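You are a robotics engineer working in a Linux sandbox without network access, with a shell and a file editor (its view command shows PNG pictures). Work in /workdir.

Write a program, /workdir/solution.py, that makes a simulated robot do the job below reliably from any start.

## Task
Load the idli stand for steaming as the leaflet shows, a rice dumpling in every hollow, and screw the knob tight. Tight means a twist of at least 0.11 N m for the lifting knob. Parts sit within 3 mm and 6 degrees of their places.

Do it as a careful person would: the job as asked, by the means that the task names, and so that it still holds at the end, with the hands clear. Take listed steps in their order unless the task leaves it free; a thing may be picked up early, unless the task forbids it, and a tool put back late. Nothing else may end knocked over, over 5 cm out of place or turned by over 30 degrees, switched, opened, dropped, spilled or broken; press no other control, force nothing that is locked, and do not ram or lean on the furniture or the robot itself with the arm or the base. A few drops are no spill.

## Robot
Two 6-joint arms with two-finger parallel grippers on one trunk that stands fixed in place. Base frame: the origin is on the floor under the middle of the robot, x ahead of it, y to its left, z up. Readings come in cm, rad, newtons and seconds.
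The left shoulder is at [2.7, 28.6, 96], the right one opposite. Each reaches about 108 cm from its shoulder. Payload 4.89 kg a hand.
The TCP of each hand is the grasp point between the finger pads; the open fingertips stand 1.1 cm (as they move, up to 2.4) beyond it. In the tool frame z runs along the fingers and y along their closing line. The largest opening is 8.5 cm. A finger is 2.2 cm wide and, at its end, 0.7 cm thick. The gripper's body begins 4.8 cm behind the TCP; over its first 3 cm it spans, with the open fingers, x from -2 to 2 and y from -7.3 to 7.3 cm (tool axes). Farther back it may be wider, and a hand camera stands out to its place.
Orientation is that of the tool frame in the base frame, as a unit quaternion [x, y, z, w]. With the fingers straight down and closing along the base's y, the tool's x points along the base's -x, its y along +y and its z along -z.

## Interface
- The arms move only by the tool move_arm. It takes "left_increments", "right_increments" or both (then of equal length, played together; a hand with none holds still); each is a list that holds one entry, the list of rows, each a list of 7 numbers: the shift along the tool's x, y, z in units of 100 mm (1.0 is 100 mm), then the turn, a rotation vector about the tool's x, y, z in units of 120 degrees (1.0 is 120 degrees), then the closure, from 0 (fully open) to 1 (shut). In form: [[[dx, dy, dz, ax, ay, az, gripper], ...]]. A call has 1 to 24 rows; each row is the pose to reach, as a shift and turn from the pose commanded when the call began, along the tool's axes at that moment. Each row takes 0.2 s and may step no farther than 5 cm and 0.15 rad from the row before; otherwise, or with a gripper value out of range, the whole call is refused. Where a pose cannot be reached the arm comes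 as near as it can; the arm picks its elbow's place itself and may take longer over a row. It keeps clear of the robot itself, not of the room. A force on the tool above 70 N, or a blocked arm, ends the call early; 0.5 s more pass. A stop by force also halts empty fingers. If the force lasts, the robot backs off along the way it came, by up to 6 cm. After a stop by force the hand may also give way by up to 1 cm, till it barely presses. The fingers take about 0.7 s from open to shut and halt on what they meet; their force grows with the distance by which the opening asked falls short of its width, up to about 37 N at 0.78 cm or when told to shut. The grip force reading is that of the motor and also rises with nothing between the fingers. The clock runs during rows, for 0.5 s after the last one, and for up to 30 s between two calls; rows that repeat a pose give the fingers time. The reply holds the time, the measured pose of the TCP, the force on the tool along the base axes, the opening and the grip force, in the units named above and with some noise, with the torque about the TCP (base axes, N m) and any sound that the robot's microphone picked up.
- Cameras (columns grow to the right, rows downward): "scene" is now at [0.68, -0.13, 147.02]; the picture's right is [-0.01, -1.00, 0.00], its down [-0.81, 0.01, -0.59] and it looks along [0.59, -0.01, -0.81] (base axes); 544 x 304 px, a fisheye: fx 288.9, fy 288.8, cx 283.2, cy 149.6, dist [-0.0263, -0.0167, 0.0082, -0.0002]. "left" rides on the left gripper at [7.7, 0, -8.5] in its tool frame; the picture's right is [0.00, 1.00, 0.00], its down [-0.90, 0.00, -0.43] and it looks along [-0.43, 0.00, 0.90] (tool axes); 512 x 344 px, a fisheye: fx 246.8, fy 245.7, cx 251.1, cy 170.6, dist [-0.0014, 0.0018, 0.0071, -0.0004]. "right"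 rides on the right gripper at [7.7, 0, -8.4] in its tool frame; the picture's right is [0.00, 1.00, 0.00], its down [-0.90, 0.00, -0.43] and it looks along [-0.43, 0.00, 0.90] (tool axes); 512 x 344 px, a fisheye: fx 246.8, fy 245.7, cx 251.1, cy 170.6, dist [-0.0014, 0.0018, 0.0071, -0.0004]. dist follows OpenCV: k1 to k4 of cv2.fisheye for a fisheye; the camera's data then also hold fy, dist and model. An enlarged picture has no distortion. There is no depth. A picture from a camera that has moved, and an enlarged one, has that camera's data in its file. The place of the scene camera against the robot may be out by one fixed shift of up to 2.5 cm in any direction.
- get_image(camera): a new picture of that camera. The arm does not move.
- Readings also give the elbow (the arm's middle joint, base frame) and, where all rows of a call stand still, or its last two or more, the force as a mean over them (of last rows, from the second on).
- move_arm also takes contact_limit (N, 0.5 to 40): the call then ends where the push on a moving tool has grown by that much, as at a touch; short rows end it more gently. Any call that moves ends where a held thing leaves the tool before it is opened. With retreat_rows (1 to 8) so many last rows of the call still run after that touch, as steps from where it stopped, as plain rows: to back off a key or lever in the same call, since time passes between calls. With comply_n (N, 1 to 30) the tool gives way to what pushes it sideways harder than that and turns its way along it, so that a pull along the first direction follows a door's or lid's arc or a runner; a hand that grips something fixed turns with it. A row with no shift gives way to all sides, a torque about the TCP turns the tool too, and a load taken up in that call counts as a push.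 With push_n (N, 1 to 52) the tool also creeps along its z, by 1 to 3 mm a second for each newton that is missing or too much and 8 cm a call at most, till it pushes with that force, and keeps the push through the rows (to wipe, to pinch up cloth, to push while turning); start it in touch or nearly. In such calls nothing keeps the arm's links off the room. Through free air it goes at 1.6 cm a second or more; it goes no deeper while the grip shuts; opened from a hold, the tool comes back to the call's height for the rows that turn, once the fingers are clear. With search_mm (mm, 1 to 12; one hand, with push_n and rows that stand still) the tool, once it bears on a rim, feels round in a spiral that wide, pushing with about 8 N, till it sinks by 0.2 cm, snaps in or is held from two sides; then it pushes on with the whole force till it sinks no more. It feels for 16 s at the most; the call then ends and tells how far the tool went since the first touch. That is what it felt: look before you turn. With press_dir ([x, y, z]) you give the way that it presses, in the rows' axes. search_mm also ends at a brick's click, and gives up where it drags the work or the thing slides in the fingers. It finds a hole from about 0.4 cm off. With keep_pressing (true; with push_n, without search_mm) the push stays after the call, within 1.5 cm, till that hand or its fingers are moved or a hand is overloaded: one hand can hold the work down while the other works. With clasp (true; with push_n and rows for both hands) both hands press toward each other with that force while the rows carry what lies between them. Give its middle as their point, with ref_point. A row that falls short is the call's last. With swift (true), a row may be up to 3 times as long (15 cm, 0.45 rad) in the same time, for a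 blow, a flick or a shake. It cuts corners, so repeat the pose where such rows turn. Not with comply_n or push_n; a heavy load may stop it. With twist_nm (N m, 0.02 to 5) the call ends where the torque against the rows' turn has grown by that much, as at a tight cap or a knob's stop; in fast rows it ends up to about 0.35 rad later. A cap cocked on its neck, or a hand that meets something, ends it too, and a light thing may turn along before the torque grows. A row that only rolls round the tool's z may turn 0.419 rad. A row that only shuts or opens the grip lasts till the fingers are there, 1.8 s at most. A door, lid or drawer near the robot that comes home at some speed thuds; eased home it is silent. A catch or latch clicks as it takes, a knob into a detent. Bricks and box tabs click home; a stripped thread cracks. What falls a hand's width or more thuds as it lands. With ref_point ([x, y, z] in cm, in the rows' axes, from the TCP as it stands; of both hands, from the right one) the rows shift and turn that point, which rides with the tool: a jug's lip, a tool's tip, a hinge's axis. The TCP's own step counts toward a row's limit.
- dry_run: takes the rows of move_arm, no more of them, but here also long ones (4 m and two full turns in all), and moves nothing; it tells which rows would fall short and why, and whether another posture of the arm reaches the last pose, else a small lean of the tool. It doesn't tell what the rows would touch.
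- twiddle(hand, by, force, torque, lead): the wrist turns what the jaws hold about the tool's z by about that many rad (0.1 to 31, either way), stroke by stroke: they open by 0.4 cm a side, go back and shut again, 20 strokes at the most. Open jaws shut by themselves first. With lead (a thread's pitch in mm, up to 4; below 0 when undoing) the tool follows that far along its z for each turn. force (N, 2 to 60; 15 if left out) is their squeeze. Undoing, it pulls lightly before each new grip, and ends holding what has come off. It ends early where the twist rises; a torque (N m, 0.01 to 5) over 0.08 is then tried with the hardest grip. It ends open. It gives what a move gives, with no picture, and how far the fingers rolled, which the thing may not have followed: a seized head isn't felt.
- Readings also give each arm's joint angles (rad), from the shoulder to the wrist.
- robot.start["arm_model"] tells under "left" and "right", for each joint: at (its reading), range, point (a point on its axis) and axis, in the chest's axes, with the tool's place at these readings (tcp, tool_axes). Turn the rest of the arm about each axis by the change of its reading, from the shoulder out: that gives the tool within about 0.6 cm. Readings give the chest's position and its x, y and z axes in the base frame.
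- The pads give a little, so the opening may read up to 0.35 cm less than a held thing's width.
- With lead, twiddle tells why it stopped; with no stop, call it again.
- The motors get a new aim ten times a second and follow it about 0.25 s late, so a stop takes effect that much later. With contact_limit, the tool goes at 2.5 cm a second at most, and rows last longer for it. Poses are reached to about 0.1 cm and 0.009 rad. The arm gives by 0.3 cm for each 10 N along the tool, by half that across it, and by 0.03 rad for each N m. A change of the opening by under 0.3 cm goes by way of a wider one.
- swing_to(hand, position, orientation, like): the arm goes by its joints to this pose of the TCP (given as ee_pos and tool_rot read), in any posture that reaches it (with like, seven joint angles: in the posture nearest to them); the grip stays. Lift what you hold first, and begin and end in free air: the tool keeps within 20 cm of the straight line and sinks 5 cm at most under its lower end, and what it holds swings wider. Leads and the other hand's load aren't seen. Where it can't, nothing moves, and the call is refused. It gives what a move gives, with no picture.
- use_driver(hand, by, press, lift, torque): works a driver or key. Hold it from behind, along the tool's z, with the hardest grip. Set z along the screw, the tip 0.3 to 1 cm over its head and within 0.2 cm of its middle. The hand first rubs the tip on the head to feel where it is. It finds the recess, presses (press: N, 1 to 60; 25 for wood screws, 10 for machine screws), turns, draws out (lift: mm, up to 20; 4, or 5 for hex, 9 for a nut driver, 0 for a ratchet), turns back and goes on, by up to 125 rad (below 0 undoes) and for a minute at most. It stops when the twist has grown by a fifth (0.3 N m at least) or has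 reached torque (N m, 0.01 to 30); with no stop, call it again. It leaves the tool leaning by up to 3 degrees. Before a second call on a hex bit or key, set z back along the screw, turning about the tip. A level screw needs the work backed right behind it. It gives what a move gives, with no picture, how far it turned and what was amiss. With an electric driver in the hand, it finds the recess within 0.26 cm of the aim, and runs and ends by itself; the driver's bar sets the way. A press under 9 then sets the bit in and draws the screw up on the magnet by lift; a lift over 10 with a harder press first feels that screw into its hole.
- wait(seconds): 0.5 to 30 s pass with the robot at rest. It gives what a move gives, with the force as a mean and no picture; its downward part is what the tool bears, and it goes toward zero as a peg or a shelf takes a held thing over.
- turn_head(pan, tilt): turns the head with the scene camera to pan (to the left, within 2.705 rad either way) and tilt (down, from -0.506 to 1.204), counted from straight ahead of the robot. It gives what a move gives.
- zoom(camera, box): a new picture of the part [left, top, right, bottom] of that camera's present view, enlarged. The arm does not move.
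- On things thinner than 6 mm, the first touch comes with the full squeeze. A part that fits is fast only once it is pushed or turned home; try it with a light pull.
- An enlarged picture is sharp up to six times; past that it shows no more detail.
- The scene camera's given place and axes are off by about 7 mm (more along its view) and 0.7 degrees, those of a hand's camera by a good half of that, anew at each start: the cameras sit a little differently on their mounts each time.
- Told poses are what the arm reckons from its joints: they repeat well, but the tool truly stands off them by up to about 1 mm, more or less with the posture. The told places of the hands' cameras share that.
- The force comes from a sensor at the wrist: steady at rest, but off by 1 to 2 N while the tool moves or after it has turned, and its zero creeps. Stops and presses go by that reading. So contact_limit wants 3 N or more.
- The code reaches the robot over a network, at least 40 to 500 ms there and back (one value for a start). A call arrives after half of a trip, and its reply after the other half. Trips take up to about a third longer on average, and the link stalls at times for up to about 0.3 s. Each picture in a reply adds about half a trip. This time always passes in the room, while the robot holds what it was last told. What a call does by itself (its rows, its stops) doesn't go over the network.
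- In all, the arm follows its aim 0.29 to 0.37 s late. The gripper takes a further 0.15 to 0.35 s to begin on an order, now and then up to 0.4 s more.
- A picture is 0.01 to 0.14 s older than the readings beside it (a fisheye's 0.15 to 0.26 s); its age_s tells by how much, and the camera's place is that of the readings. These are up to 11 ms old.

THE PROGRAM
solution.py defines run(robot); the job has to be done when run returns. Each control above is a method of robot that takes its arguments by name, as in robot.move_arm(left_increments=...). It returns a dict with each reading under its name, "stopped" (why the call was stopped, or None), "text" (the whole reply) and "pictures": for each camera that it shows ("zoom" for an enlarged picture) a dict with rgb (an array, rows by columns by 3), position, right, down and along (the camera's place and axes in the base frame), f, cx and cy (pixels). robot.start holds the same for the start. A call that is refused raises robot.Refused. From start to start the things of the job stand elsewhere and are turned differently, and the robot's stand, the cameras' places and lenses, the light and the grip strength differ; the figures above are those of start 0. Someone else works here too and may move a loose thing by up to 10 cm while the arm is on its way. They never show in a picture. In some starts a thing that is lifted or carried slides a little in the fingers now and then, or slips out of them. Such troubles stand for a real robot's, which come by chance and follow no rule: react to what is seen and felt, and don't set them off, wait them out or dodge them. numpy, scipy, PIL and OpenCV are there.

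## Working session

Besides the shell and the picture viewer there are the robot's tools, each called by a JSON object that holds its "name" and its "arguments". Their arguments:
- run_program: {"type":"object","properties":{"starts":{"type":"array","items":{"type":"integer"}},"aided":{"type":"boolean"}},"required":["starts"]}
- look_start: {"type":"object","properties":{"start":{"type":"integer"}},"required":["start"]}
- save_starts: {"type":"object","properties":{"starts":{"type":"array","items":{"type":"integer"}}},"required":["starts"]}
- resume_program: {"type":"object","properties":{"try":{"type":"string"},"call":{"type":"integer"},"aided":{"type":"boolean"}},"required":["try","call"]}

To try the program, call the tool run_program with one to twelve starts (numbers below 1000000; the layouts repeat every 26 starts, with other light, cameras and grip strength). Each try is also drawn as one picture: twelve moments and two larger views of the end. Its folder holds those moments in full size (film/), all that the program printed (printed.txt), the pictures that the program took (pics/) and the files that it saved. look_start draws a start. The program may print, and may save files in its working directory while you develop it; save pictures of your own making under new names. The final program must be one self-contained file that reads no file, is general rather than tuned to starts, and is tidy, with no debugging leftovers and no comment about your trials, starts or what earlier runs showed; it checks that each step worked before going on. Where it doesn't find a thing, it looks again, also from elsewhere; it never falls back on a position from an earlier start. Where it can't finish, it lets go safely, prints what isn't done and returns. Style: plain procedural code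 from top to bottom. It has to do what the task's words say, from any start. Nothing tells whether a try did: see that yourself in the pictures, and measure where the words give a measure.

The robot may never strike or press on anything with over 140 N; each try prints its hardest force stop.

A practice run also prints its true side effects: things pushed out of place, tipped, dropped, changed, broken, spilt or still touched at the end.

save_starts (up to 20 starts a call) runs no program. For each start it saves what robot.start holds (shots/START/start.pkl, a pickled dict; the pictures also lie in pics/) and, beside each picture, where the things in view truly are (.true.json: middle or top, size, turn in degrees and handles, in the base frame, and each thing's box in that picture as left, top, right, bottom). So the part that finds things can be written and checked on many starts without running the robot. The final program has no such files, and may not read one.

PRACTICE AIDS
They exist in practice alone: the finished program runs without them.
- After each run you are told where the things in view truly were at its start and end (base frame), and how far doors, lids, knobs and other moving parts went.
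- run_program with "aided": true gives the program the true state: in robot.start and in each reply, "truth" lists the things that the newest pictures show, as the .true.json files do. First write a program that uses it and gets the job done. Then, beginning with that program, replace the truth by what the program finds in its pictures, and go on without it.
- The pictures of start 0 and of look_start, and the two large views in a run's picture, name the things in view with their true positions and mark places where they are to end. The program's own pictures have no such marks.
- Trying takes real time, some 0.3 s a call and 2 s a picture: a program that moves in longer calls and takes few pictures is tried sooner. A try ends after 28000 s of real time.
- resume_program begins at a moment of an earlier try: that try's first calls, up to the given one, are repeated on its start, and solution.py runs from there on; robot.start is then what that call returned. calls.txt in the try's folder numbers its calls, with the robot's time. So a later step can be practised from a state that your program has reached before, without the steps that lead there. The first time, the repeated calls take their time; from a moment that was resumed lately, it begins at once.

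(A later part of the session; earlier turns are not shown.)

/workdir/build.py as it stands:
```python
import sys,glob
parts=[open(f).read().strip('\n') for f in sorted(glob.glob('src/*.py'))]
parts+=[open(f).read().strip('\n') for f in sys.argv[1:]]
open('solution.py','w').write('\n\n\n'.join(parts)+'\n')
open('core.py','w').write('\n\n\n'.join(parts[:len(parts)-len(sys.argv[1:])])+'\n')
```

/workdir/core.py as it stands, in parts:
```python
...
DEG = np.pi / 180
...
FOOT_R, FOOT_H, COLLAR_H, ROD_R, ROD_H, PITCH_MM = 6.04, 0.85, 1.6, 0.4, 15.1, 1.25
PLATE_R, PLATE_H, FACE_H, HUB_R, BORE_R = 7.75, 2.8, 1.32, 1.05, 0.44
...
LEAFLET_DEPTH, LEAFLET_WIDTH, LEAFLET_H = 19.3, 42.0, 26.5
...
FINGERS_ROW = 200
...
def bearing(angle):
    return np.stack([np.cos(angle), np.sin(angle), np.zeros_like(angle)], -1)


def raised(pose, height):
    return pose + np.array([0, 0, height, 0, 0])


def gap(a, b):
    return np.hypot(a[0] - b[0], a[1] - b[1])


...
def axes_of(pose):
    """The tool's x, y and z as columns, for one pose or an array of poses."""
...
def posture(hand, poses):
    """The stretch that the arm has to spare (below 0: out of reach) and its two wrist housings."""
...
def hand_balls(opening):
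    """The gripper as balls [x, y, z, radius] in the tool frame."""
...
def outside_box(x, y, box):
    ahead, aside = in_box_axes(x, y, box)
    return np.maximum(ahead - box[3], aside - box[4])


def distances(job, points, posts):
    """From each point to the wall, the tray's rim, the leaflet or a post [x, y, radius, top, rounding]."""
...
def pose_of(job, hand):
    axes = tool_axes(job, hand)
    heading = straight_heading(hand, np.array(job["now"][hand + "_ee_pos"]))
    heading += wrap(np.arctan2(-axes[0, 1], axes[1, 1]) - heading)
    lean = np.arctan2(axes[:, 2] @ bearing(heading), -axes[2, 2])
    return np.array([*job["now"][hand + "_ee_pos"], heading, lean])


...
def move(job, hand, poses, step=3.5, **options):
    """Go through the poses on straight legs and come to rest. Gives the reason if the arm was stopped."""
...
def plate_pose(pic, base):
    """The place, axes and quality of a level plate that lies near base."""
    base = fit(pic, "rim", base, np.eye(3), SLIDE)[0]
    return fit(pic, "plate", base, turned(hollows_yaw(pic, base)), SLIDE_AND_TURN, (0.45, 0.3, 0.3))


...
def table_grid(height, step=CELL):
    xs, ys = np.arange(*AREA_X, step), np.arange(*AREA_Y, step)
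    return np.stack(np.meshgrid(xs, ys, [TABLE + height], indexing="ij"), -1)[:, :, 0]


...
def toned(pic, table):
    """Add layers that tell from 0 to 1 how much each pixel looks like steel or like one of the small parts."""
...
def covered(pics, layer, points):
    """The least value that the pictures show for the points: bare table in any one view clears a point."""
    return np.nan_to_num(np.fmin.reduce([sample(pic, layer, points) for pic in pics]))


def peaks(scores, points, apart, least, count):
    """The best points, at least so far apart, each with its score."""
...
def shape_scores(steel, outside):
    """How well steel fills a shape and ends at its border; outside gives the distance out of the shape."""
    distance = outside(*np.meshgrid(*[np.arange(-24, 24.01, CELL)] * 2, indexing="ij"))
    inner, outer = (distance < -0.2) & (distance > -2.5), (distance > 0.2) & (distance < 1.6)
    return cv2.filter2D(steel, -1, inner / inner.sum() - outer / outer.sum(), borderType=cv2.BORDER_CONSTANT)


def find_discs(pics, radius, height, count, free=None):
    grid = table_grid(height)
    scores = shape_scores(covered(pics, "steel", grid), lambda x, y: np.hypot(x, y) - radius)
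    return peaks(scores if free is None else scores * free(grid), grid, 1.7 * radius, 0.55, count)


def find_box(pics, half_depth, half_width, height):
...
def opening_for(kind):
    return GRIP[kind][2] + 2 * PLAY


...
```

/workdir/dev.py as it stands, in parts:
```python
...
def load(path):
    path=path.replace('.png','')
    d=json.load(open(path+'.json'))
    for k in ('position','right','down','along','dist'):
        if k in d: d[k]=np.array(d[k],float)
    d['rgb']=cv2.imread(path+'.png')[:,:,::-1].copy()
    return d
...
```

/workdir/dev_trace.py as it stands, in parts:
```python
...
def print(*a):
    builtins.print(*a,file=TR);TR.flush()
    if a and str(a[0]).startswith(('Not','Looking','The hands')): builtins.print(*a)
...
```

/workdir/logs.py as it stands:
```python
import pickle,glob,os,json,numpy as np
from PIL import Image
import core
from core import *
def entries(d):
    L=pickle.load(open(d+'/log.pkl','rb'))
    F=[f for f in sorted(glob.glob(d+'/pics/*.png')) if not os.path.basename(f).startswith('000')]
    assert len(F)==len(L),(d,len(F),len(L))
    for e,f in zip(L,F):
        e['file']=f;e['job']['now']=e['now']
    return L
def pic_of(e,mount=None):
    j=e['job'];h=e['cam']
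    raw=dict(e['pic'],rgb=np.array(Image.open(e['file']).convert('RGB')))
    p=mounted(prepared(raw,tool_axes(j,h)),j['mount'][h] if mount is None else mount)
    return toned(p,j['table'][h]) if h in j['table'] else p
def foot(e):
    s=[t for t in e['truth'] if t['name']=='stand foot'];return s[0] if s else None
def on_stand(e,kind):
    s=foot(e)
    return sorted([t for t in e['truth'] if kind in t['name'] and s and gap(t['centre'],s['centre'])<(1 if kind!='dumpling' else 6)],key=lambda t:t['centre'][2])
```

View /tmp/show.png

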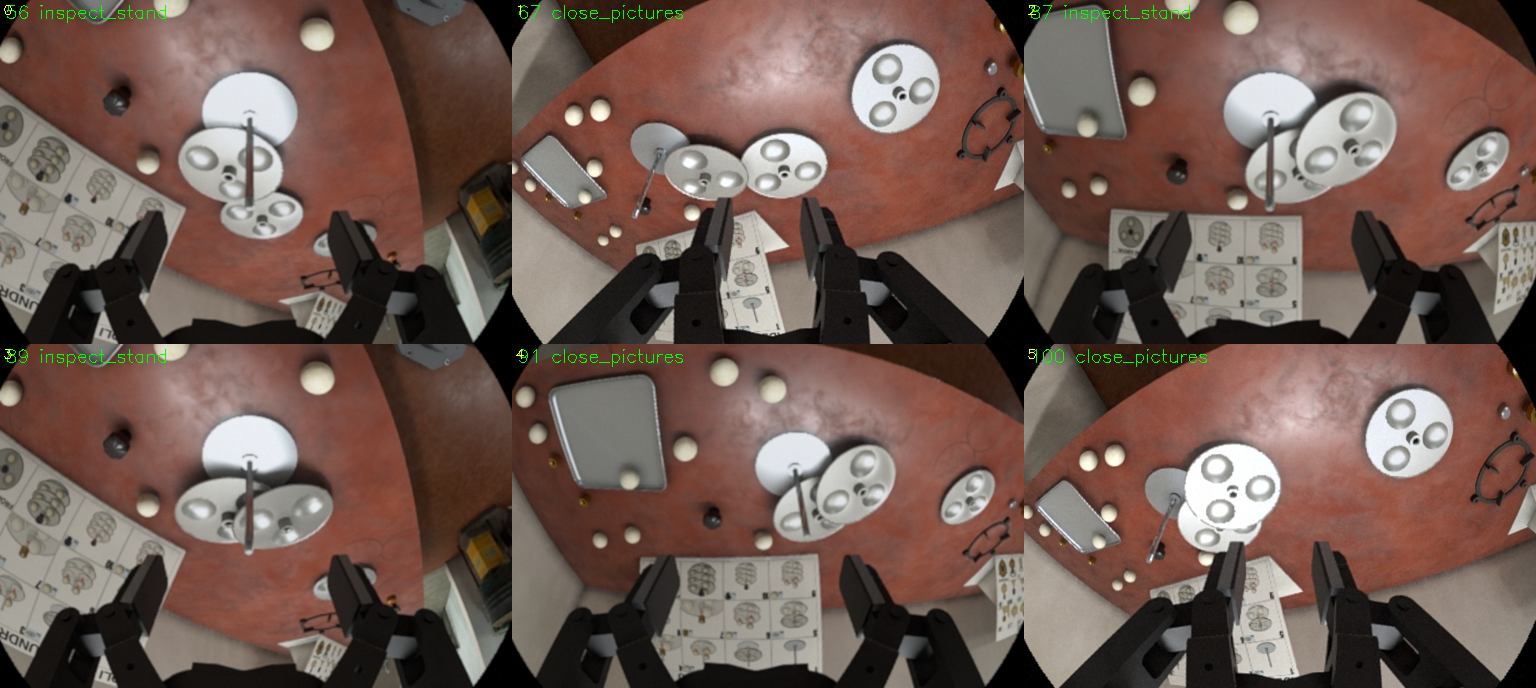

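```bash
cd /workdir && cat > t_lean.py <<'EOF'
import sys
from logs import *
for d in sys.argv[1:]:
    L=entries(d);groups=[];cur=[]
    for e in L:
        if e['tag']=='close_pictures':
            cur.append(e)
            if len(cur)==8: groups.append(cur);cur=[]
        else: cur=[]
    seen=set()
    for g in groups:
        j=g[-1]['job']
        T={tuple(t['centre']):t for e in g for t in e['truth'] if 'plate' in t['name'] and gap(t['centre'],j['stand'])>1}
        key=(j['plates'],tuple(sorted(tuple(np.round(k)) for k in T)))
        if key in seen: continue
        seen.add(key)
        pics=[]
        for e in g:
            p=pic_of(e);p['rgb'][FINGERS_ROW:]=p['colour'][FINGERS_ROW:]=np.nan;pics.append(toned(p,j['table'][e['cam']]))
        grid=table_grid(FACE_H)
        sc=shape_scores(covered(pics,'steel',grid),lambda x,y:np.hypot(x,y)-PLATE_R)
        x,y=grid[...,0],grid[...,1]
        ok=(y>j['wall']+1)&(x>59)&(x<120)&(np.hypot(x-j['stand'][0],y-j['stand'][1])>FOOT_R+.5)
        if j['leaflet'] is not None: ok&=outside_box(x-8,y,np.add(j['leaflet'],[0,0,0,8,0]))>0.8
        out=[]
        for c,s in peaks(sc*ok,grid,1.7*PLATE_R,0.2,5):
            q=max(plate_pose(p,c-[0,0,FACE_H])[2] for p in pics)
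            t=min(T.values(),key=lambda t:gap(t['centre'],c),default=None)
            out.append('%.2f q%.2f %s'%(s,q,'t%d e%.1f'%(t['tilt'],gap(t['centre'],c)) if t and gap(t['centre'],c)<6 else 'X(%.0f)'%gap(c,j['stand'])))
        print(d[-7:],g[-1]['n'],'pl',j['plates'],[t['tilt'] for t in T.values()],' | '.join(out))
EOF
python3 t_lean.py runs/026_start5[4-9] 2>&1 | cut -c1-200
```

```text
start55 32 pl 0 [0, 0, 0] 0.82 q0.62 t0 e0.6 | 0.79 q0.61 t0 e0.2 | 0.78 q0.59 t0 e0.4 | 0.39 q0.09 X(34) | 0.25 q0.02 X(63)
start55 73 pl 0 [6, 0, 0] 0.83 q0.65 t0 e0.3 | 0.72 q0.58 t0 e0.6 | 0.39 q0.34 t6 e0.4 | 0.38 q0.07 X(34) | 0.24 q0.07 X(63)
start55 106 pl 0 [10, 0, 14] 0.83 q0.73 t0 e0.3 | 0.45 q0.23 t14 e0.4 | 0.38 q0.09 X(34) | 0.25 q0.03 X(63) | 0.21 q0.05 X(18)
start55 187 pl 1 [6, 13] 0.47 q0.27 t13 e0.3 | 0.38 q0.07 X(34) | 0.25 q0.04 X(62)
start55 550 pl 1 [7, 13] 0.46 q0.17 t13 e1.7 | 0.38 q0.07 X(33) | 0.23 q0.06 X(62) | 0.21 q0.09 X(31) | 0.20 q0.12 X(11)
start56 32 pl 0 [0, 0, 0] 0.99 q0.50 t0 e0.4 | 0.98 q0.58 t0 e0.4 | 0.91 q0.55 t0 e0.1 | 0.39 q0.07 X(26) | 0.23 q0.08 X(29)
start56 75 pl 1 [0, 0] 0.98 q0.62 t0 e0.2 | 0.96 q0.59 t0 e0.1 | 0.40 q0.06 X(26) | 0.20 q0.10 X(29)
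start56 166 pl 1 [0, 0] 0.98 q0.72 t0 e0.2 | 0.96 q0.59 t0 e0.1 | 0.39 q0.07 X(26) | 0.22 q0.07 X(29)
start56 251 pl 2 [0] 0.96 q0.58 t0 e0.1 | 0.41 q0.07 X(33)
start56 349 pl 2 [0] 0.95 q0.56 t0 e0.1 | 0.41 q0.07 X(33)
start56 396 pl 3 [] 0.40 q0.07 X(33)
start57 32 pl 0 [0, 0, 0] 0.92 q0.56 t0 e0.2 | 0.88 q0.62 t0 e0.4 | 0.74 q0.47 t0 e0.3 | 0.39 q0.08 X(37) | 0.28 q0.05 X(66)
start57 102 pl 1 [0, 0] 0.96 q0.65 t0 e0.4 | 0.80 q0.61 t0 e0.6 | 0.40 q0.07 X(37) | 0.29 q0.04 X(67)
start58 32 pl 0 [0, 0, 0] 0.98 q0.59 t0 e0.4 | 0.87 q0.57 t0 e0.2 | 0.79 q0.57 t0 e0.2 | 0.38 q0.08 X(36) | 0.28 q0.12 X(33)
start58 73 pl 0 [0, 0, 0] 0.98 q0.66 t0 e0.2 | 0.93 q0.56 t0 e0.4 | 0.80 q0.62 t0 e0.2 | 0.38 q0.08 X(36) | 0.29 q0.10 X(34)
start58 164 pl 1 [0, 0] 0.98 q0.68 t0 e0.2 | 0.94 q0.56 t0 e0.4 | 0.38 q0.08 X(36) | 0.29 q0.11 X(33)
start58 486 pl 2 [0] 0.93 q0.57 t0 e0.4 | 0.39 q0.08 X(37)
start58 600 pl 3 [] 0.40 q0.06 X(37)
start59 32 pl 0 [0, 0, 0] 0.98 q0.63 t0 e0.1 | 0.94 q0.53 t0 e0.4 | 0.85 q0.59 t0 e0.4 | 0.38 q0.05 X(34) | 0.24 q0.04 X(28)
start59 89 pl 1 [0, 0] 0.97 q0.63 t0 e0.3 | 0.93 q0.49 t0 e0.4 | 0.38 q0.05 X(33) | 0.22 q0.06 X(26)
start59 293 pl 2 [0] 0.94 q0.53 t0 e0.4 | 0.38 q0.06 X(31) | 0.22 q0.05 X(26)
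```

```bash
cd /workdir && grep -n -B6 -A2 "did not get hold" runs/026_start58/trace.txt runs/026_start55/trace.txt | cut -c18-230 | head -60; sed -n '176,181p' runs/026_start58/calls.txt | cut -c1-400
```

```text
trace.txt-102- [97.   -2.5  74.  ]
trace.txt-103- [97.15 -2.5  74.  ]] -> 0.86 [96.85 -4.3  74.  ] [ 0.41 -0.91  0.  ]
trace.txt-104- 346.6 #174 examine [96.85 -4.3  74.  ] -> [ 0.41 -0.91  0.  ]
trace.txt-105-   plan_righting 1.62 right [96.0 -4.7 76.75 h24 l25] [66.0 -10.0 76.50 h75 l0]
trace.txt-106-   plan_righting 2.66 left [96.1 -2.7 76.52 h-66 l50] [67.4 10.6 76.67 h-15 l-40]
trace.txt-107- 365.4 #179 send left -> stopped in row 6 (left hand): contact
trace.txt:108:Looking again, as the fingers did not get hold of the spacer.
trace.txt-109-      true: [81.1 -4.6] | pl r0.0 z77.0 y-155 t0 | du r4.4 z77.6 y-154 t0 | du r4.3 z77.6 y-35 t0 | du r4.6 z77.6 y83 t0
trace.txt-110- 379.4 #185 count_if_on_rod q0.56 spacer -> False

trace.txt-135- [97.   -2.25 74.  ]
trace.txt-136- [97.15 -2.25 74.  ]] -> 0.84 [96.85 -4.35 74.  ] [-0.41  0.91  0.  ]
trace.txt-137- 429.9 #214 examine [96.85 -4.35 74.  ] -> [-0.41  0.91  0.  ]
trace.txt-138-   plan_righting 1.62 right [96.0 -4.7 76.75 h24 l25] [66.0 -10.0 76.50 h75 l0]
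trace.txt-139-   plan_righting 2.66 left [96.1 -2.7 76.52 h-66 l50] [67.4 10.6 76.67 h-15 l-40]
trace.txt-140- 448.9 #219 send left -> stopped in row 6 (left hand): contact
trace.txt:141:Looking again, as the fingers did not get hold of the spacer.
trace.txt-142-      true: [81.1 -4.6] | pl r0.0 z77.0 y-155 t0 | du r4.4 z77.6 y-154 t0 | du r4.3 z77.6 y-35 t0 | du r4.6 z77.6 y83 t0
trace.txt-143- 463.0 #225 count_if_on_rod q0.60 spacer -> False

trace.txt-335-      true: [81.1 -4.6] | du r4.4 z82.3 y84 t0 | pl r0.0 z81.7 y-155 t0 | du r4.4 z82.3 y-154 t0 | du r4.3 z82.3 y-33 t0
trace.txt-336- 928.7 #456 check_stand q0.55  -> [81.24 -4.42 80.39] (yaw 84.8 tilt 0.7)
trace.txt-337- 928.7 #456 hollow_scores [81.24 -4.42 80.39] (yaw 84.8 tilt 0.7) 0 -> [1.71 1.83 1.76]
trace.txt-338- 928.7 #456 choose spacer [81.11 -4.48 83.1 ] None -> [66.2 -61.8 76.84 h-55 l27] [80.9 -4.6 85.94 h17 l27] right [ 66.3 -62.   74. ]
trace.txt-339-      true: [81.1 -4.6] | du r4.4 z82.3 y84 t0 | pl r0.0 z81.7 y-155 t0 | du r4.4 z82.3 y-154 t0 | du r4.3 z82.3 y-33 t0
trace.txt-340- 935.5 #459 measure q0.14 [ 66.12 -62.05  74.  ] -> True
trace.txt:341:Looking again, as the fingers did not get hold of the spacer.
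trace.txt-342-      true: [81.1 -4.6] | du r4.4 z82.3 y84 t0 | pl r0.0 z81.7 y-155 t0 | du r4.4 z82.3 y-154 t0 | du r4.3 z82.3 y-33 t0
trace.txt-343- 952.9 #467 count_if_on_rod q0.14 spacer -> False

trace.txt-162- [102.15 -28.35  74.  ]
trace.txt-163- [102.3  -28.35  74.  ]] -> 0.86 [102.   -30.45  74.  ] [-0.67  0.74  0.  ]
trace.txt-164- 473.6 #248 examine [102.   -30.45  74.  ] -> [-0.67  0.74  0.  ]
trace.txt-165-   plan_righting 2.57 right [101.2 -29.6 76.74 h-48 l30] [68.0 -29.0 76.30 h0 l-60]
trace.txt-166-   plan_righting -45.72 left [103.1 -31.7 76.60 h-48 l-45] [64.4 11.4 76.60 h-15 l45]
trace.txt-167- 486.3 #252 send right -> stopped in row 6 (right hand): contact
trace.txt:168:Looking again, as the fingers did not get hold of the spacer.
trace.txt-169-      true: [ 77.7 -17. ] | du r4.4 z78.3 y-32 t3 | pl r0.0 z77.8 y-34 t3 | du r4.1 z78.6 y83 t7 | du r4.2 z78.2 y-153 t4
trace.txt-170- 494.3 #257 count_if_on_rod q0.31 spacer -> False
176 356.1 s move_arm
177 361.4 s move_arm
178 362.9 s move_arm
179 365.4 s move_arm
180 366.8 s move_arm
181 368.6 s move_arm
```

```bash
cd /workdir && python3 - <<'EOF'
from logs import *
L=entries('runs/026_start58')
for e in L:
    if e['n'] in(170,172,174,185,190,192,194,459,467,469,471,473):
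        print(e['n'],e['tag'],[(t['centre'],t['tilt'],t['yaw']) for t in e['truth'] if 'spacer' in t['name']])
EOF
sed -n '179,184p;459,466p' runs/026_start58/calls.txt | cut -c1-100; cat dev_step.py
```

```text
170 examine [([74.7, -15.9, 74.9], 0, 91.0), ([96.8, -4.6, 75.0], 90, -153.0)]
174 examine [([74.7, -15.9, 74.9], 0, 91.0), ([96.8, -4.6, 75.0], 90, -153.0)]
185 inspect_stand [([74.7, -15.9, 74.9], 0, 91.0), ([96.8, -4.6, 75.0], 90, -153.0)]
459 fetch [([66.1, -62.1, 74.9], 0, 127.0), ([81.0, -4.6, 79.3], 0, -142.0)]
467 inspect_stand [([81.0, -4.6, 79.3], 0, -142.0)]
469 inspect_stand [([81.0, -4.6, 79.3], 0, -142.0)]
471 close_pictures [([74.2, -64.4, 74.9], 0, 126.0), ([81.0, -4.6, 79.3], 0, -142.0)]
473 close_pictures [([81.0, -4.6, 79.3], 0, -142.0)]
179 365.4 s move_arm
180 366.8 s move_arm
181 368.6 s move_arm
182 370.4 s move_arm
183 375.4 s move_arm
184 379.4 s move_arm
459 935.7 s get_image
460 937.7 s move_arm
461 940.5 s move_arm
462 942.5 s move_arm
463 944.5 s move_arm
464 946.5 s move_arm
465 948.3 s move_arm
466 952.9 s move_arm
def run(robot):
    hand='right';job={"robot":robot,"now":robot.start,"closure":{"left":0,"right":1-4.85/8.5}}
    job['now']=robot.wait(seconds=0.5)
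    def tr():
        r=robot.get_image(camera=hand)
        k=[t for t in r['truth'] if 'knob' in t['name']]
        print(np.round(pose_of(job,hand),2),job['now'][hand+'_wrist_force'],k and (k[0]['centre'],k[0]['yaw']))
    tr()
    p=pose_of(job,hand)
    for h in (2,4,6,7,8,9,10):
        print(move(job,hand,[raised(p,-h)]),end=' ');tr()
```

```bash
cd /workdir && cat > dev_step.py <<'EOF'
def run(robot):
    hand='left';job={"robot":robot,"now":robot.start,"closure":{"right":0,"left":1-opening_for('spacer')/8.5}}
    job['now']=robot.wait(seconds=0.5)
    p=pose_of(job,hand)
    def tr(s=''): print(s,np.round(pose_of(job,hand)[:3],2),np.round(pose_of(job,hand)[3:]/DEG,1),job['now'][hand+'_wrist_force'],job['now'][hand+'_ft_torque'],job['now'][hand+'_grip_width'])
    tr()
    for h in (2,3,3.3,3.5,3.7,3.9,4.0):
        tr(move(job,hand,[raised(p,-h)]))
        if h in(3,4): robot.get_image(camera=hand);robot.get_image(camera='right')
EOF
python3 build.py dev_step.py
```

```text
(no output)
```

{"name": "resume_program", "arguments": {"try": "runs/026_start58", "call": 178}}

```text
start 58: the program ran to its end; ended at 375 s after 12 calls; force stops 0; side effects: idli leaflet is still touched; picture: runs/028_start58/film.png
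truly, at the start (base frame, cm): stand foot middle [81.0, -4.5, 81.5], turned -91.0 degrees; idli plate middle [72.4, 14.4, 75.4], turned -101.0 degrees; rice dumpling middle [76.8, -44.7, 76.1], turned -80.0 degrees; rice dumpling middle [68.6, -17.2, 75.7], turned 94.0 degrees; rice dumpling middle [86.7, -18.6, 75.7], turned -152.0 degrees; brass spacer middle [74.7, -15.9, 74.9], turned 91.0 degrees; idli plate middle [70.4, 38.0, 75.4], turned 63.0 degrees; rice dumpling middle [70.5, -44.4, 76.1], turned 156.0 degrees; rice dumpling middle [91.3, -34.9, 75.7], turned -120.0 degrees; rice dumpling middle [69.5, -54.1, 75.7], turned -94.0 degrees; brass spacer middle [92.4, -2.4, 74.9], turned 133.0 degrees; idli plate middle [101.9, 26.6, 75.4], turned 2.0 degrees; rice dumpling middle [92.1, -9.6, 75.7], turned -23.0 degrees; rice dumpling middle [61.9, -37.3, 75.7], turned 64.0 degrees; rice dumpling middle [97.6, -36.4, 75.7], turned -97.0 degrees; lifting knob middle [83.2, -55.0, 75.7], turned 111.0 degrees
truly, at the end (base frame, cm): stand foot middle [81.1, -4.6, 81.5], turned -91.0 degrees; idli plate middle [81.1, -4.6, 77.0], turned -65.0 degrees; rice dumpling middle [76.8, -44.7, 76.1], turned -80.0 degrees; rice dumpling middle [77.1, -6.5, 77.6], turned 99.0 degrees; rice dumpling middle [84.6, -7.1, 77.6], turned -80.0 degrees; brass spacer middle [74.7, -15.9, 74.9], turned 91.0 degrees; idli plate middle [70.4, 38.0, 75.4], turned 63.0 degrees; rice dumpling middle [70.5, -44.4, 76.1], turned 156.0 degrees; rice dumpling middle [91.3, -34.9, 75.7], turned -120.0 degrees; rice dumpling middle [69.5, -54.1, 75.7], turned -94.0 degrees; brass spacer middle [96.8, -4.6, 75.0], turned -153.0 degrees; idli plate middle [101.9, 26.6, 75.4], turned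 2.0 degrees; rice dumpling middle [81.6, 0.0, 77.6], turned -65.0 degrees; rice dumpling middle [61.9, -37.3, 75.7], turned 64.0 degrees; rice dumpling middle [97.6, -36.4, 75.7], turned -97.0 degrees; lifting knob middle [83.2, -55.0, 75.7], turned 111.0 degrees
 [96.16 -2.65 80.52] [-65.7  49.8] [-0.3, 0.5, -2.4] [-0.24, -0.12, -0.01] 3.6
None [96.13 -2.63 78.53] [-65.7  49.8] [-0.6, 0.1, -2.1] [-0.17, -0.14, 0.04] 3.6
None [96.16 -2.76 77.56] [-65.7  49.8] [-0.3, 0.1, -2.3] [-0.17, -0.11, 0.0] 3.6
None [96.19 -2.6  77.29] [-65.7  49.9] [-0.8, 0.1, -1.7] [-0.23, -0.16, 0.0] 3.56
None [96.16 -2.62 77.16] [-65.8  50. ] [-2.7, 0.6, 1.9] [-0.23, -0.21, -0.01] 3.56
None [96.13 -2.69 76.57] [-65.7  49.9] [-0.7, 0.2, -1.4] [-0.14, -0.07, -0.03] 3.56
None [96.15 -2.68 76.6 ] [-65.8  49.9] [-0.2, 0.2, -2.4] [-0.2, -0.09, -0.03] 3.56
None [96.2  -2.55 76.61] [-65.8  49.5] [-0.7, 0.6, -1.2] [-0.26, -0.11, -0.07] 3.56
```

View /workdir/runs/028_start58/film.png

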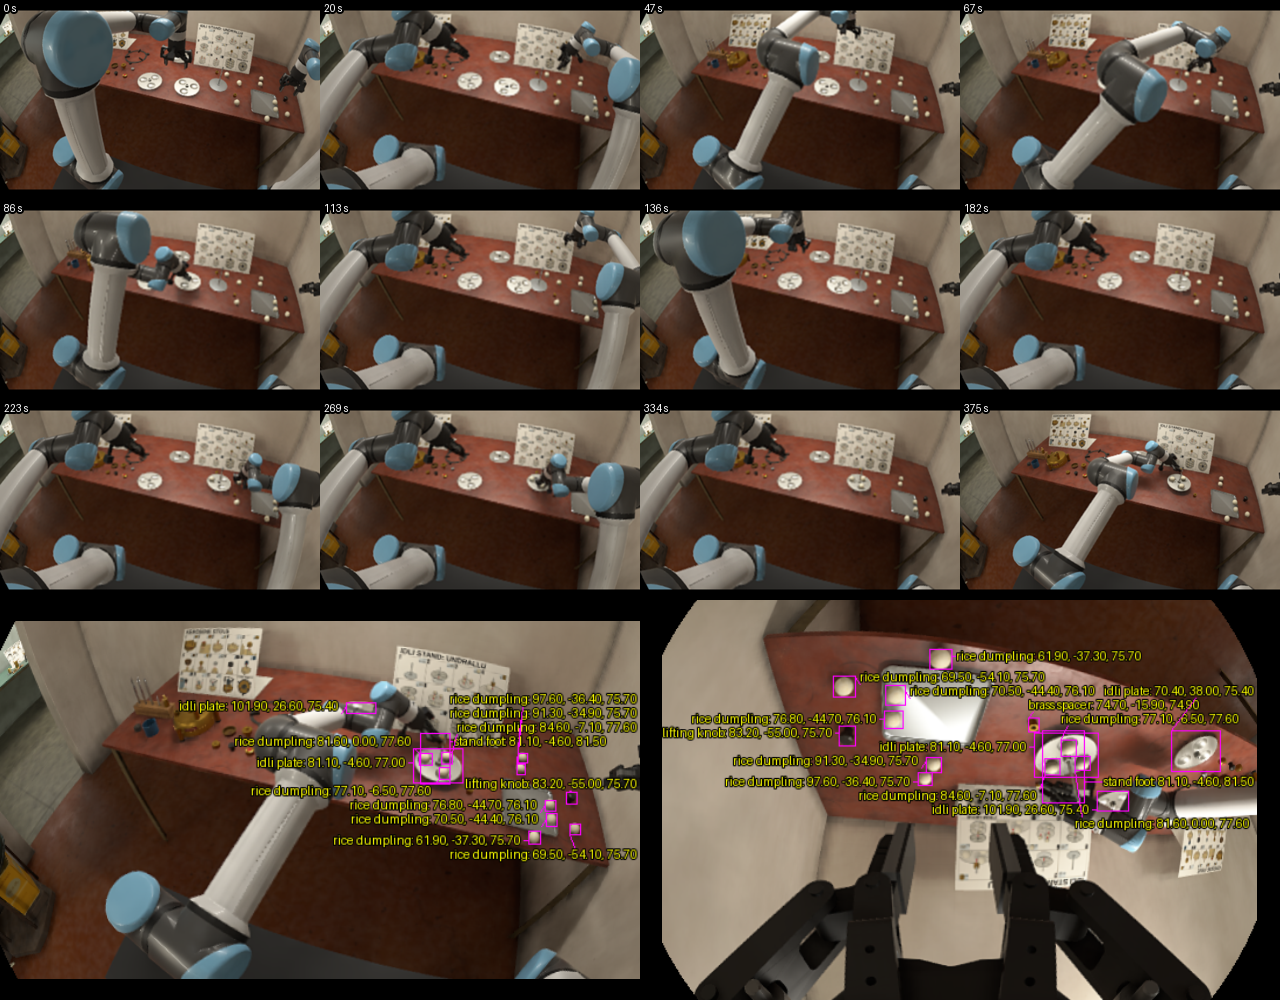

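```bash
cd /workdir && python3 - <<'EOF'
from logs import *
for d,n,hand,pose in (('runs/026_start58',174,'left',[96.1,-2.7,76.52,-66*DEG,50*DEG]),('runs/026_start55',248,'right',[101.2,-29.6,76.74,-48*DEG,30*DEG])):
    L=entries(d);e=[e for e in L if e['n']==n][0];j=e['job']
    print(np.round(j['leaflet'],2),j['leaflet'][2]/DEG,{(tuple(t['centre']),t['yaw'],tuple(t.get('size',()))) for e in L for t in e['truth'] if 'leaflet' in t['name']})
    P=np.array([pose]);b=hand_balls(3.55);_,i,o=posture(hand,P)
    pts=np.vstack([P[0,:3]+b[:,:3]@axes_of(P[0]).T,i,o,(i+o)/2]);r=np.r_[b[:,3],6,7,5]
    dd=distances(dict(j,tray=None),pts,[])-r
    for k in np.argsort(dd)[:4]: print(k,len(b),np.round(pts[k],1),r[k],round(dd[k],2),b[k] if k<len(b) else '')
EOF
```

```text
[ 1.098e+02 -5.200e+00  1.000e-01  9.650e+00  2.100e+01] 6.0 {((108.7, -5.1, 87.3), -85.0, (42.0, 19.3, 26.5))}
10 55 [98.8  1.1 78.5] 1.3 0.55 [ 0.       3.975   -3.05028  1.3    ]
6 55 [98.5 -2.  75.6] 0.72 0.75 [0.45    2.425   0.84972 0.72   ]
3 55 [98.7 -2.6 76.3] 0.72 0.82 [-0.45     2.425    0.84972  0.72   ]
2 55 [98.4 -2.7 74.7] 0.38 0.88 [0.75    2.125   1.89972 0.38   ]
[113.8  -25.6    0.16   9.65  21.  ] 9.0 {((113.0, -26.3, 87.3), -81.0, (42.0, 19.3, 26.5)), ((112.6, -26.4, 87.3), -81.0, (42.0, 19.3, 26.5))}
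0 55 [103.8 -29.4  75.5] 0.38 0.54 [-0.75     2.125    1.89972  0.38   ]
3 55 [103.5 -28.6  76.2] 0.72 0.63 [-0.45     2.425    0.84972  0.72   ]
1 55 [103.4 -28.9  75.1] 0.38 0.75 [0.      2.125   1.89972 0.38   ]
6 55 [103.  -28.   75.8] 0.72 0.87 [0.45    2.425   0.84972 0.72   ]
```

```bash
cd /workdir && python3 - <<'EOF'
import glob,pickle,numpy as np
from core import *
R=[]
for d in sorted(glob.glob('runs/02[2-6]_*')):
    try: L=pickle.load(open(d+'/log.pkl','rb'))
    except Exception: continue
    T=[t for e in L for t in e['truth'] if t['name']=='idli leaflet']
    lf=L[-1]['job']['leaflet']
    if not T or lf is None: print(d,'none',len(T),lf);continue
    t=T[0];e=np.array(lf[:2])-t['centre'][:2];b=bearing(lf[2])[:2]
    R.append([e@b,e@[-b[1],b[0]],lf[2]/DEG-(t['yaw']+90),gap(T[0]['centre'],T[-1]['centre'])])
    print(d[5:],np.round(R[-1],1),np.round(lf[:2],0),end=' | ')
R=np.array(R);print();print(R.mean(0),R.std(0),R.min(0),R.max(0))
EOF
```

```text
runs/022_start12 none 0 [np.float64(111.3999999999998), np.float64(-6.799999999998818), np.float64(0.10471975511965978), 9.65, 21.0]
runs/022_start13 none 0 [np.float64(114.5999999999998), np.float64(-10.799999999998875), np.float64(0.05235987755982989), 9.65, 21.0]
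runs/022_start14 none 0 [np.float64(114.19999999999979), np.float64(-11.599999999998886), np.float64(-0.10471975511965978), 9.65, 21.0]
runs/022_start15 none 0 [np.float64(118.99999999999977), np.float64(-9.199999999998852), np.float64(-0.3141592653589793), 9.65, 21.0]
runs/022_start17 none 0 [np.float64(112.9999999999998), np.float64(-5.599999999998801), np.float64(-0.05235987755982989), 9.65, 21.0]
runs/022_start18 none 0 [np.float64(114.19999999999979), np.float64(-11.19999999999888), np.float64(0.05235987755982989), 9.65, 21.0]
runs/022_start19 none 0 [np.float64(114.5999999999998), np.float64(-9.599999999998857), np.float64(0.10471975511965978), 9.65, 21.0]
runs/022_start20 none 0 [np.float64(112.5999999999998), np.float64(-13.199999999998909), np.float64(0.10471975511965978), 9.65, 21.0]
runs/023_start21 none 0 [np.float64(111.3999999999998), np.float64(-17.999999999998977), np.float64(0.0), 9.65, 21.0]
runs/023_start22 none 0 [np.float64(111.79999999999981), np.float64(-6.399999999998812), np.float64(-0.10471975511965978), 9.65, 21.0]
runs/023_start23 none 0 [np.float64(110.9999999999998), np.float64(-15.199999999998937), np.float64(0.05235987755982989), 9.65, 21.0]
runs/023_start24 none 0 [np.float64(110.9999999999998), np.float64(-1.5999999999987438), np.float64(0.0), 9.65, 21.0]
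runs/023_start25 none 0 [np.float64(114.5999999999998), np.float64(-0.7999999999987324), np.float64(0.0), 9.65, 21.0]
runs/023_start52 none 0 [np.float64(120.59999999999977), np.float64(-6.799999999998818), np.float64(-0.10471975511965978), 9.65, 21.0]
runs/023_start54 none 0 [np.float64(113.7999999999998), np.float64(-13.599999999998914), np.float64(0.0), 9.65, 21.0]
runs/023_start55 none 0 [np.float64(113.7999999999998), np.float64(-25.599999999999085), np.float64(0.15707963267948966), 9.65, 21.0]
runs/024_start0 none 0 [np.float64(120.59999999999977), np.float64(-6.799999999998818), np.float64(-0.15707963267948966), 9.65, 21.0]
runs/024_start1 none 0 [np.float64(111.3999999999998), np.float64(-10.399999999998869), np.float64(0.05235987755982989), 9.65, 21.0]
runs/024_start2 none 0 [np.float64(112.5999999999998), np.float64(-13.199999999998909), np.float64(-0.05235987755982989), 9.65, 21.0]
runs/024_start3 none 0 [np.float64(113.7999999999998), np.float64(-26.399999999999096), np.float64(0.15707963267948966), 9.65, 21.0]
runs/024_start4 none 0 [np.float64(113.7999999999998), np.float64(1.2789769243681803e-12), np.float64(-0.05235987755982989), 9.65, 21.0]
runs/024_start5 none 0 [np.float64(116.5999999999998), np.float64(-25.99999999999909), np.float64(-0.05235987755982989), 9.65, 21.0]
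runs/025_start6 none 0 [np.float64(109.79999999999981), np.float64(-4.799999999998789), np.float64(0.10471975511965978), 9.65, 21.0]
runs/025_start7 none 0 [np.float64(112.1999999999998), np.float64(-10.399999999998869), np.float64(0.10471975511965978), 9.65, 21.0]
runs/025_start8 none 0 [np.float64(109.79999999999981), np.float64(-9.599999999998857), np.float64(0.0), 9.65, 21.0]
runs/025_start9 none 0 [np.float64(119.39999999999978), np.float64(-11.19999999999888), np.float64(-0.10471975511965978), 9.65, 21.0]
runs/026_start22 none 0 [np.float64(111.79999999999981), np.float64(-6.399999999998812), np.float64(-0.10471975511965978), 9.65, 21.0]
runs/026_start55 none 0 [np.float64(113.7999999999998), np.float64(-25.599999999999085), np.float64(0.15707963267948966), 9.65, 21.0]
runs/026_start56 none 0 [np.float64(114.19999999999979), np.float64(-0.3999999999987267), np.float64(-0.05235987755982989), 9.65, 21.0]
runs/026_start57 none 0 [np.float64(118.19999999999979), np.float64(-27.199999999999108), np.float64(0.0), 9.65, 21.0]
runs/026_start58 none 0 [np.float64(109.79999999999981), np.float64(-5.199999999998795), np.float64(0.10471975511965978), 9.65, 21.0]
runs/026_start59 none 0 [np.float64(113.3999999999998), np.float64(-10.799999999998875), np.float64(0.10471975511965978), 9.65, 21.0]
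<stdin>:13: RuntimeWarning: Mean of empty slice.
numpy/_core/_methods.py:144: RuntimeWarning: invalid value encountered in scalar divide
  ret = ret.dtype.type(ret / rcount)
numpy/_core/_methods.py:222: RuntimeWarning: Degrees of freedom <= 0 for slice
  ret = _var(a, axis=axis, dtype=dtype, out=out, ddof=ddof,
numpy/_core/_methods.py:180: RuntimeWarning: invalid value encountered in divide
  arrmean = um.true_divide(arrmean, div, out=arrmean,
numpy/_core/_methods.py:214: RuntimeWarning: invalid value encountered in scalar divide
  ret = ret.dtype.type(ret / rcount)
Traceback (most recent call last):
  File "<stdin>", line 13, in <module>
ValueError: zero-size array to reduction operation minimum which has no identity
```

```bash
cd /workdir && python3 - <<'EOF'
import glob,pickle,numpy as np
from core import *
R=[]
for d in sorted(glob.glob('runs/02[2-6]_*')):
    L=pickle.load(open(d+'/log.pkl','rb'))
    T=[t for e in L for t in e['truth'] if 'leaflet' in t['name'] and t['centre'][1]<20]
    lf=L[-1]['job']['leaflet']
    if not T or lf is None: continue
    t=T[0];e=np.array(lf[:2])-t['centre'][:2];b=bearing(np.array(lf[2]))[:2]
    R.append([e@b,e@[-b[1],b[0]],lf[2]/DEG-(t['yaw']+90),gap(T[0]['centre'],T[-1]['centre'])])
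R=np.array(R);np.set_printoptions(precision=1,suppress=True,linewidth=200);print(t['name']);print(R.T)
EOF
```

```text
leaflet
[[ 0.2  1.1  1.6  1.2  0.5  0.2  0.2 -0.9  0.3  0.3  1.7  1.3  1.2  1.3 -0.1 -0.4  0.4 -0.9  1.3  0.9  1.6  1.1]
 [ 0.7 -0.2 -0.  -0.5  0.   0.2 -0.7  0.1 -0.1 -0.7  0.   0.6 -0.2  0.1  0.1  0.1  0.2  0.1  0.6  0.  -0.8 -0.2]
 [ 2.   0.  -1.   0.   1.   2.  -1.   0.   1.   1.  -1.   0.   0.   1.  -1.   0.   2.   0.   0.   1.   2.   1. ]
 [ 0.   0.   0.   0.   0.   0.   0.   0.   0.   0.   0.   0.   0.   0.   0.   0.   0.   0.   0.4  0.   0.   0. ]]
```

```bash
cd /workdir && cat >> logs.py <<'EOF'
def surveys(L):
    cur=[]
    for e in L:
        if e['tag']=='close_pictures':
            cur.append(e)
            if len(cur)==8: yield cur;cur=[]
        else: cur=[]
def survey_pics(g):
    pics=[]
    for e in g:
        p=pic_of(e);p['rgb'][FINGERS_ROW:]=p['colour'][FINGERS_ROW:]=np.nan;pics.append(toned(p,e['job']['table'][e['cam']]))
    return pics
EOF
python3 - <<'EOF'
from logs import *
R=[];Q=[]
for d in sorted(glob.glob('runs/02[2-6]_*')):
    L=entries(d)
    T=[t for e in L for t in e['truth'] if 'leaflet' in t['name'] and t['centre'][1]<20]
    g=next(surveys(L));pics=survey_pics(g)
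    Q.append(sorted(round(max(plate_pose(p,c-[0,0,FACE_H])[2] for p in pics),2) for c,s in find_discs(pics,PLATE_R,FACE_H,3,lambda p:(np.hypot(*(p-g[0]['job']['stand'])[...,:2].transpose(2,0,1))>6.5)&(p[...,0]<105)))[0])
    if not T: continue
    lf=find_box(pics,LEAFLET_DEPTH/2,LEAFLET_WIDTH/2,0)
    if lf is None: R.append([np.nan]*3);continue
    t=T[0];e=np.array(lf[:2])-t['centre'][:2];b=bearing(np.array(lf[2]))[:2]
    R.append([e@b,e@[-b[1],b[0]],lf[2]/DEG-(t['yaw']+90)])
R=np.array(R);np.set_printoptions(precision=1,suppress=True,linewidth=200);print(R.T);print(sorted(map(float,Q)))
lay=pickle.load(open('lay.pkl','rb'));D=[]
for s in lay:
    T=lay[s]['T'];lf=[t for t in T if 'leaflet' in t['kind'] and t['at'][1]<20]
    if not lf: continue
    box=[*lf[0]['at'][:2],(lf[0]['yaw']+90)*DEG,9.65,21]
    D+=[(round(float(outside_box(*t['at'][:2],box)),1),t['kind'][:2]) for t in T if t['kind'] in('dumpling','spacer','knob')]
print(sorted(D)[:14])
EOF
```

```text
[[ 0.5  0.7  0.4  0.8  0.5  0.6  0.2  0.3  0.7  0.3  0.5  0.4  0.7  0.5  0.7  0.4  0.8  0.3  0.4  0.5  0.4  0.3]
 [ 0.3  0.3  0.2 -0.   0.   0.2 -0.3  0.2 -0.1  0.1  0.  -0.1 -0.5  0.1  0.  -0.3  0.3  0.2 -0.1  0.  -0.4  0.3]
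 [-1.   0.   2.   0.   1.  -1.  -1.   0.   1.   1.  -1.   0.   0.   1.  -1.   0.  -1.   0.   0.   1.  -1.   1. ]]
[0.35, 0.42, 0.43, 0.44, 0.46, 0.46, 0.47, 0.47, 0.5, 0.5, 0.5, 0.51, 0.53, 0.53, 0.54, 0.55, 0.56, 0.56, 0.56, 0.57, 0.57, 0.57, 0.58, 0.58, 0.58, 0.59, 0.59, 0.6, 0.6, 0.6, 0.61, 0.64]
[(6.7, 'du'), (7.0, 'du'), (7.2, 'du'), (9.1, 'du'), (9.8, 'sp'), (11.8, 'du'), (13.8, 'du'), (15.0, 'du'), (15.0, 'kn'), (16.9, 'kn'), (17.8, 'du'), (22.5, 'du'), (22.7, 'sp'), (23.9, 'du')]
```

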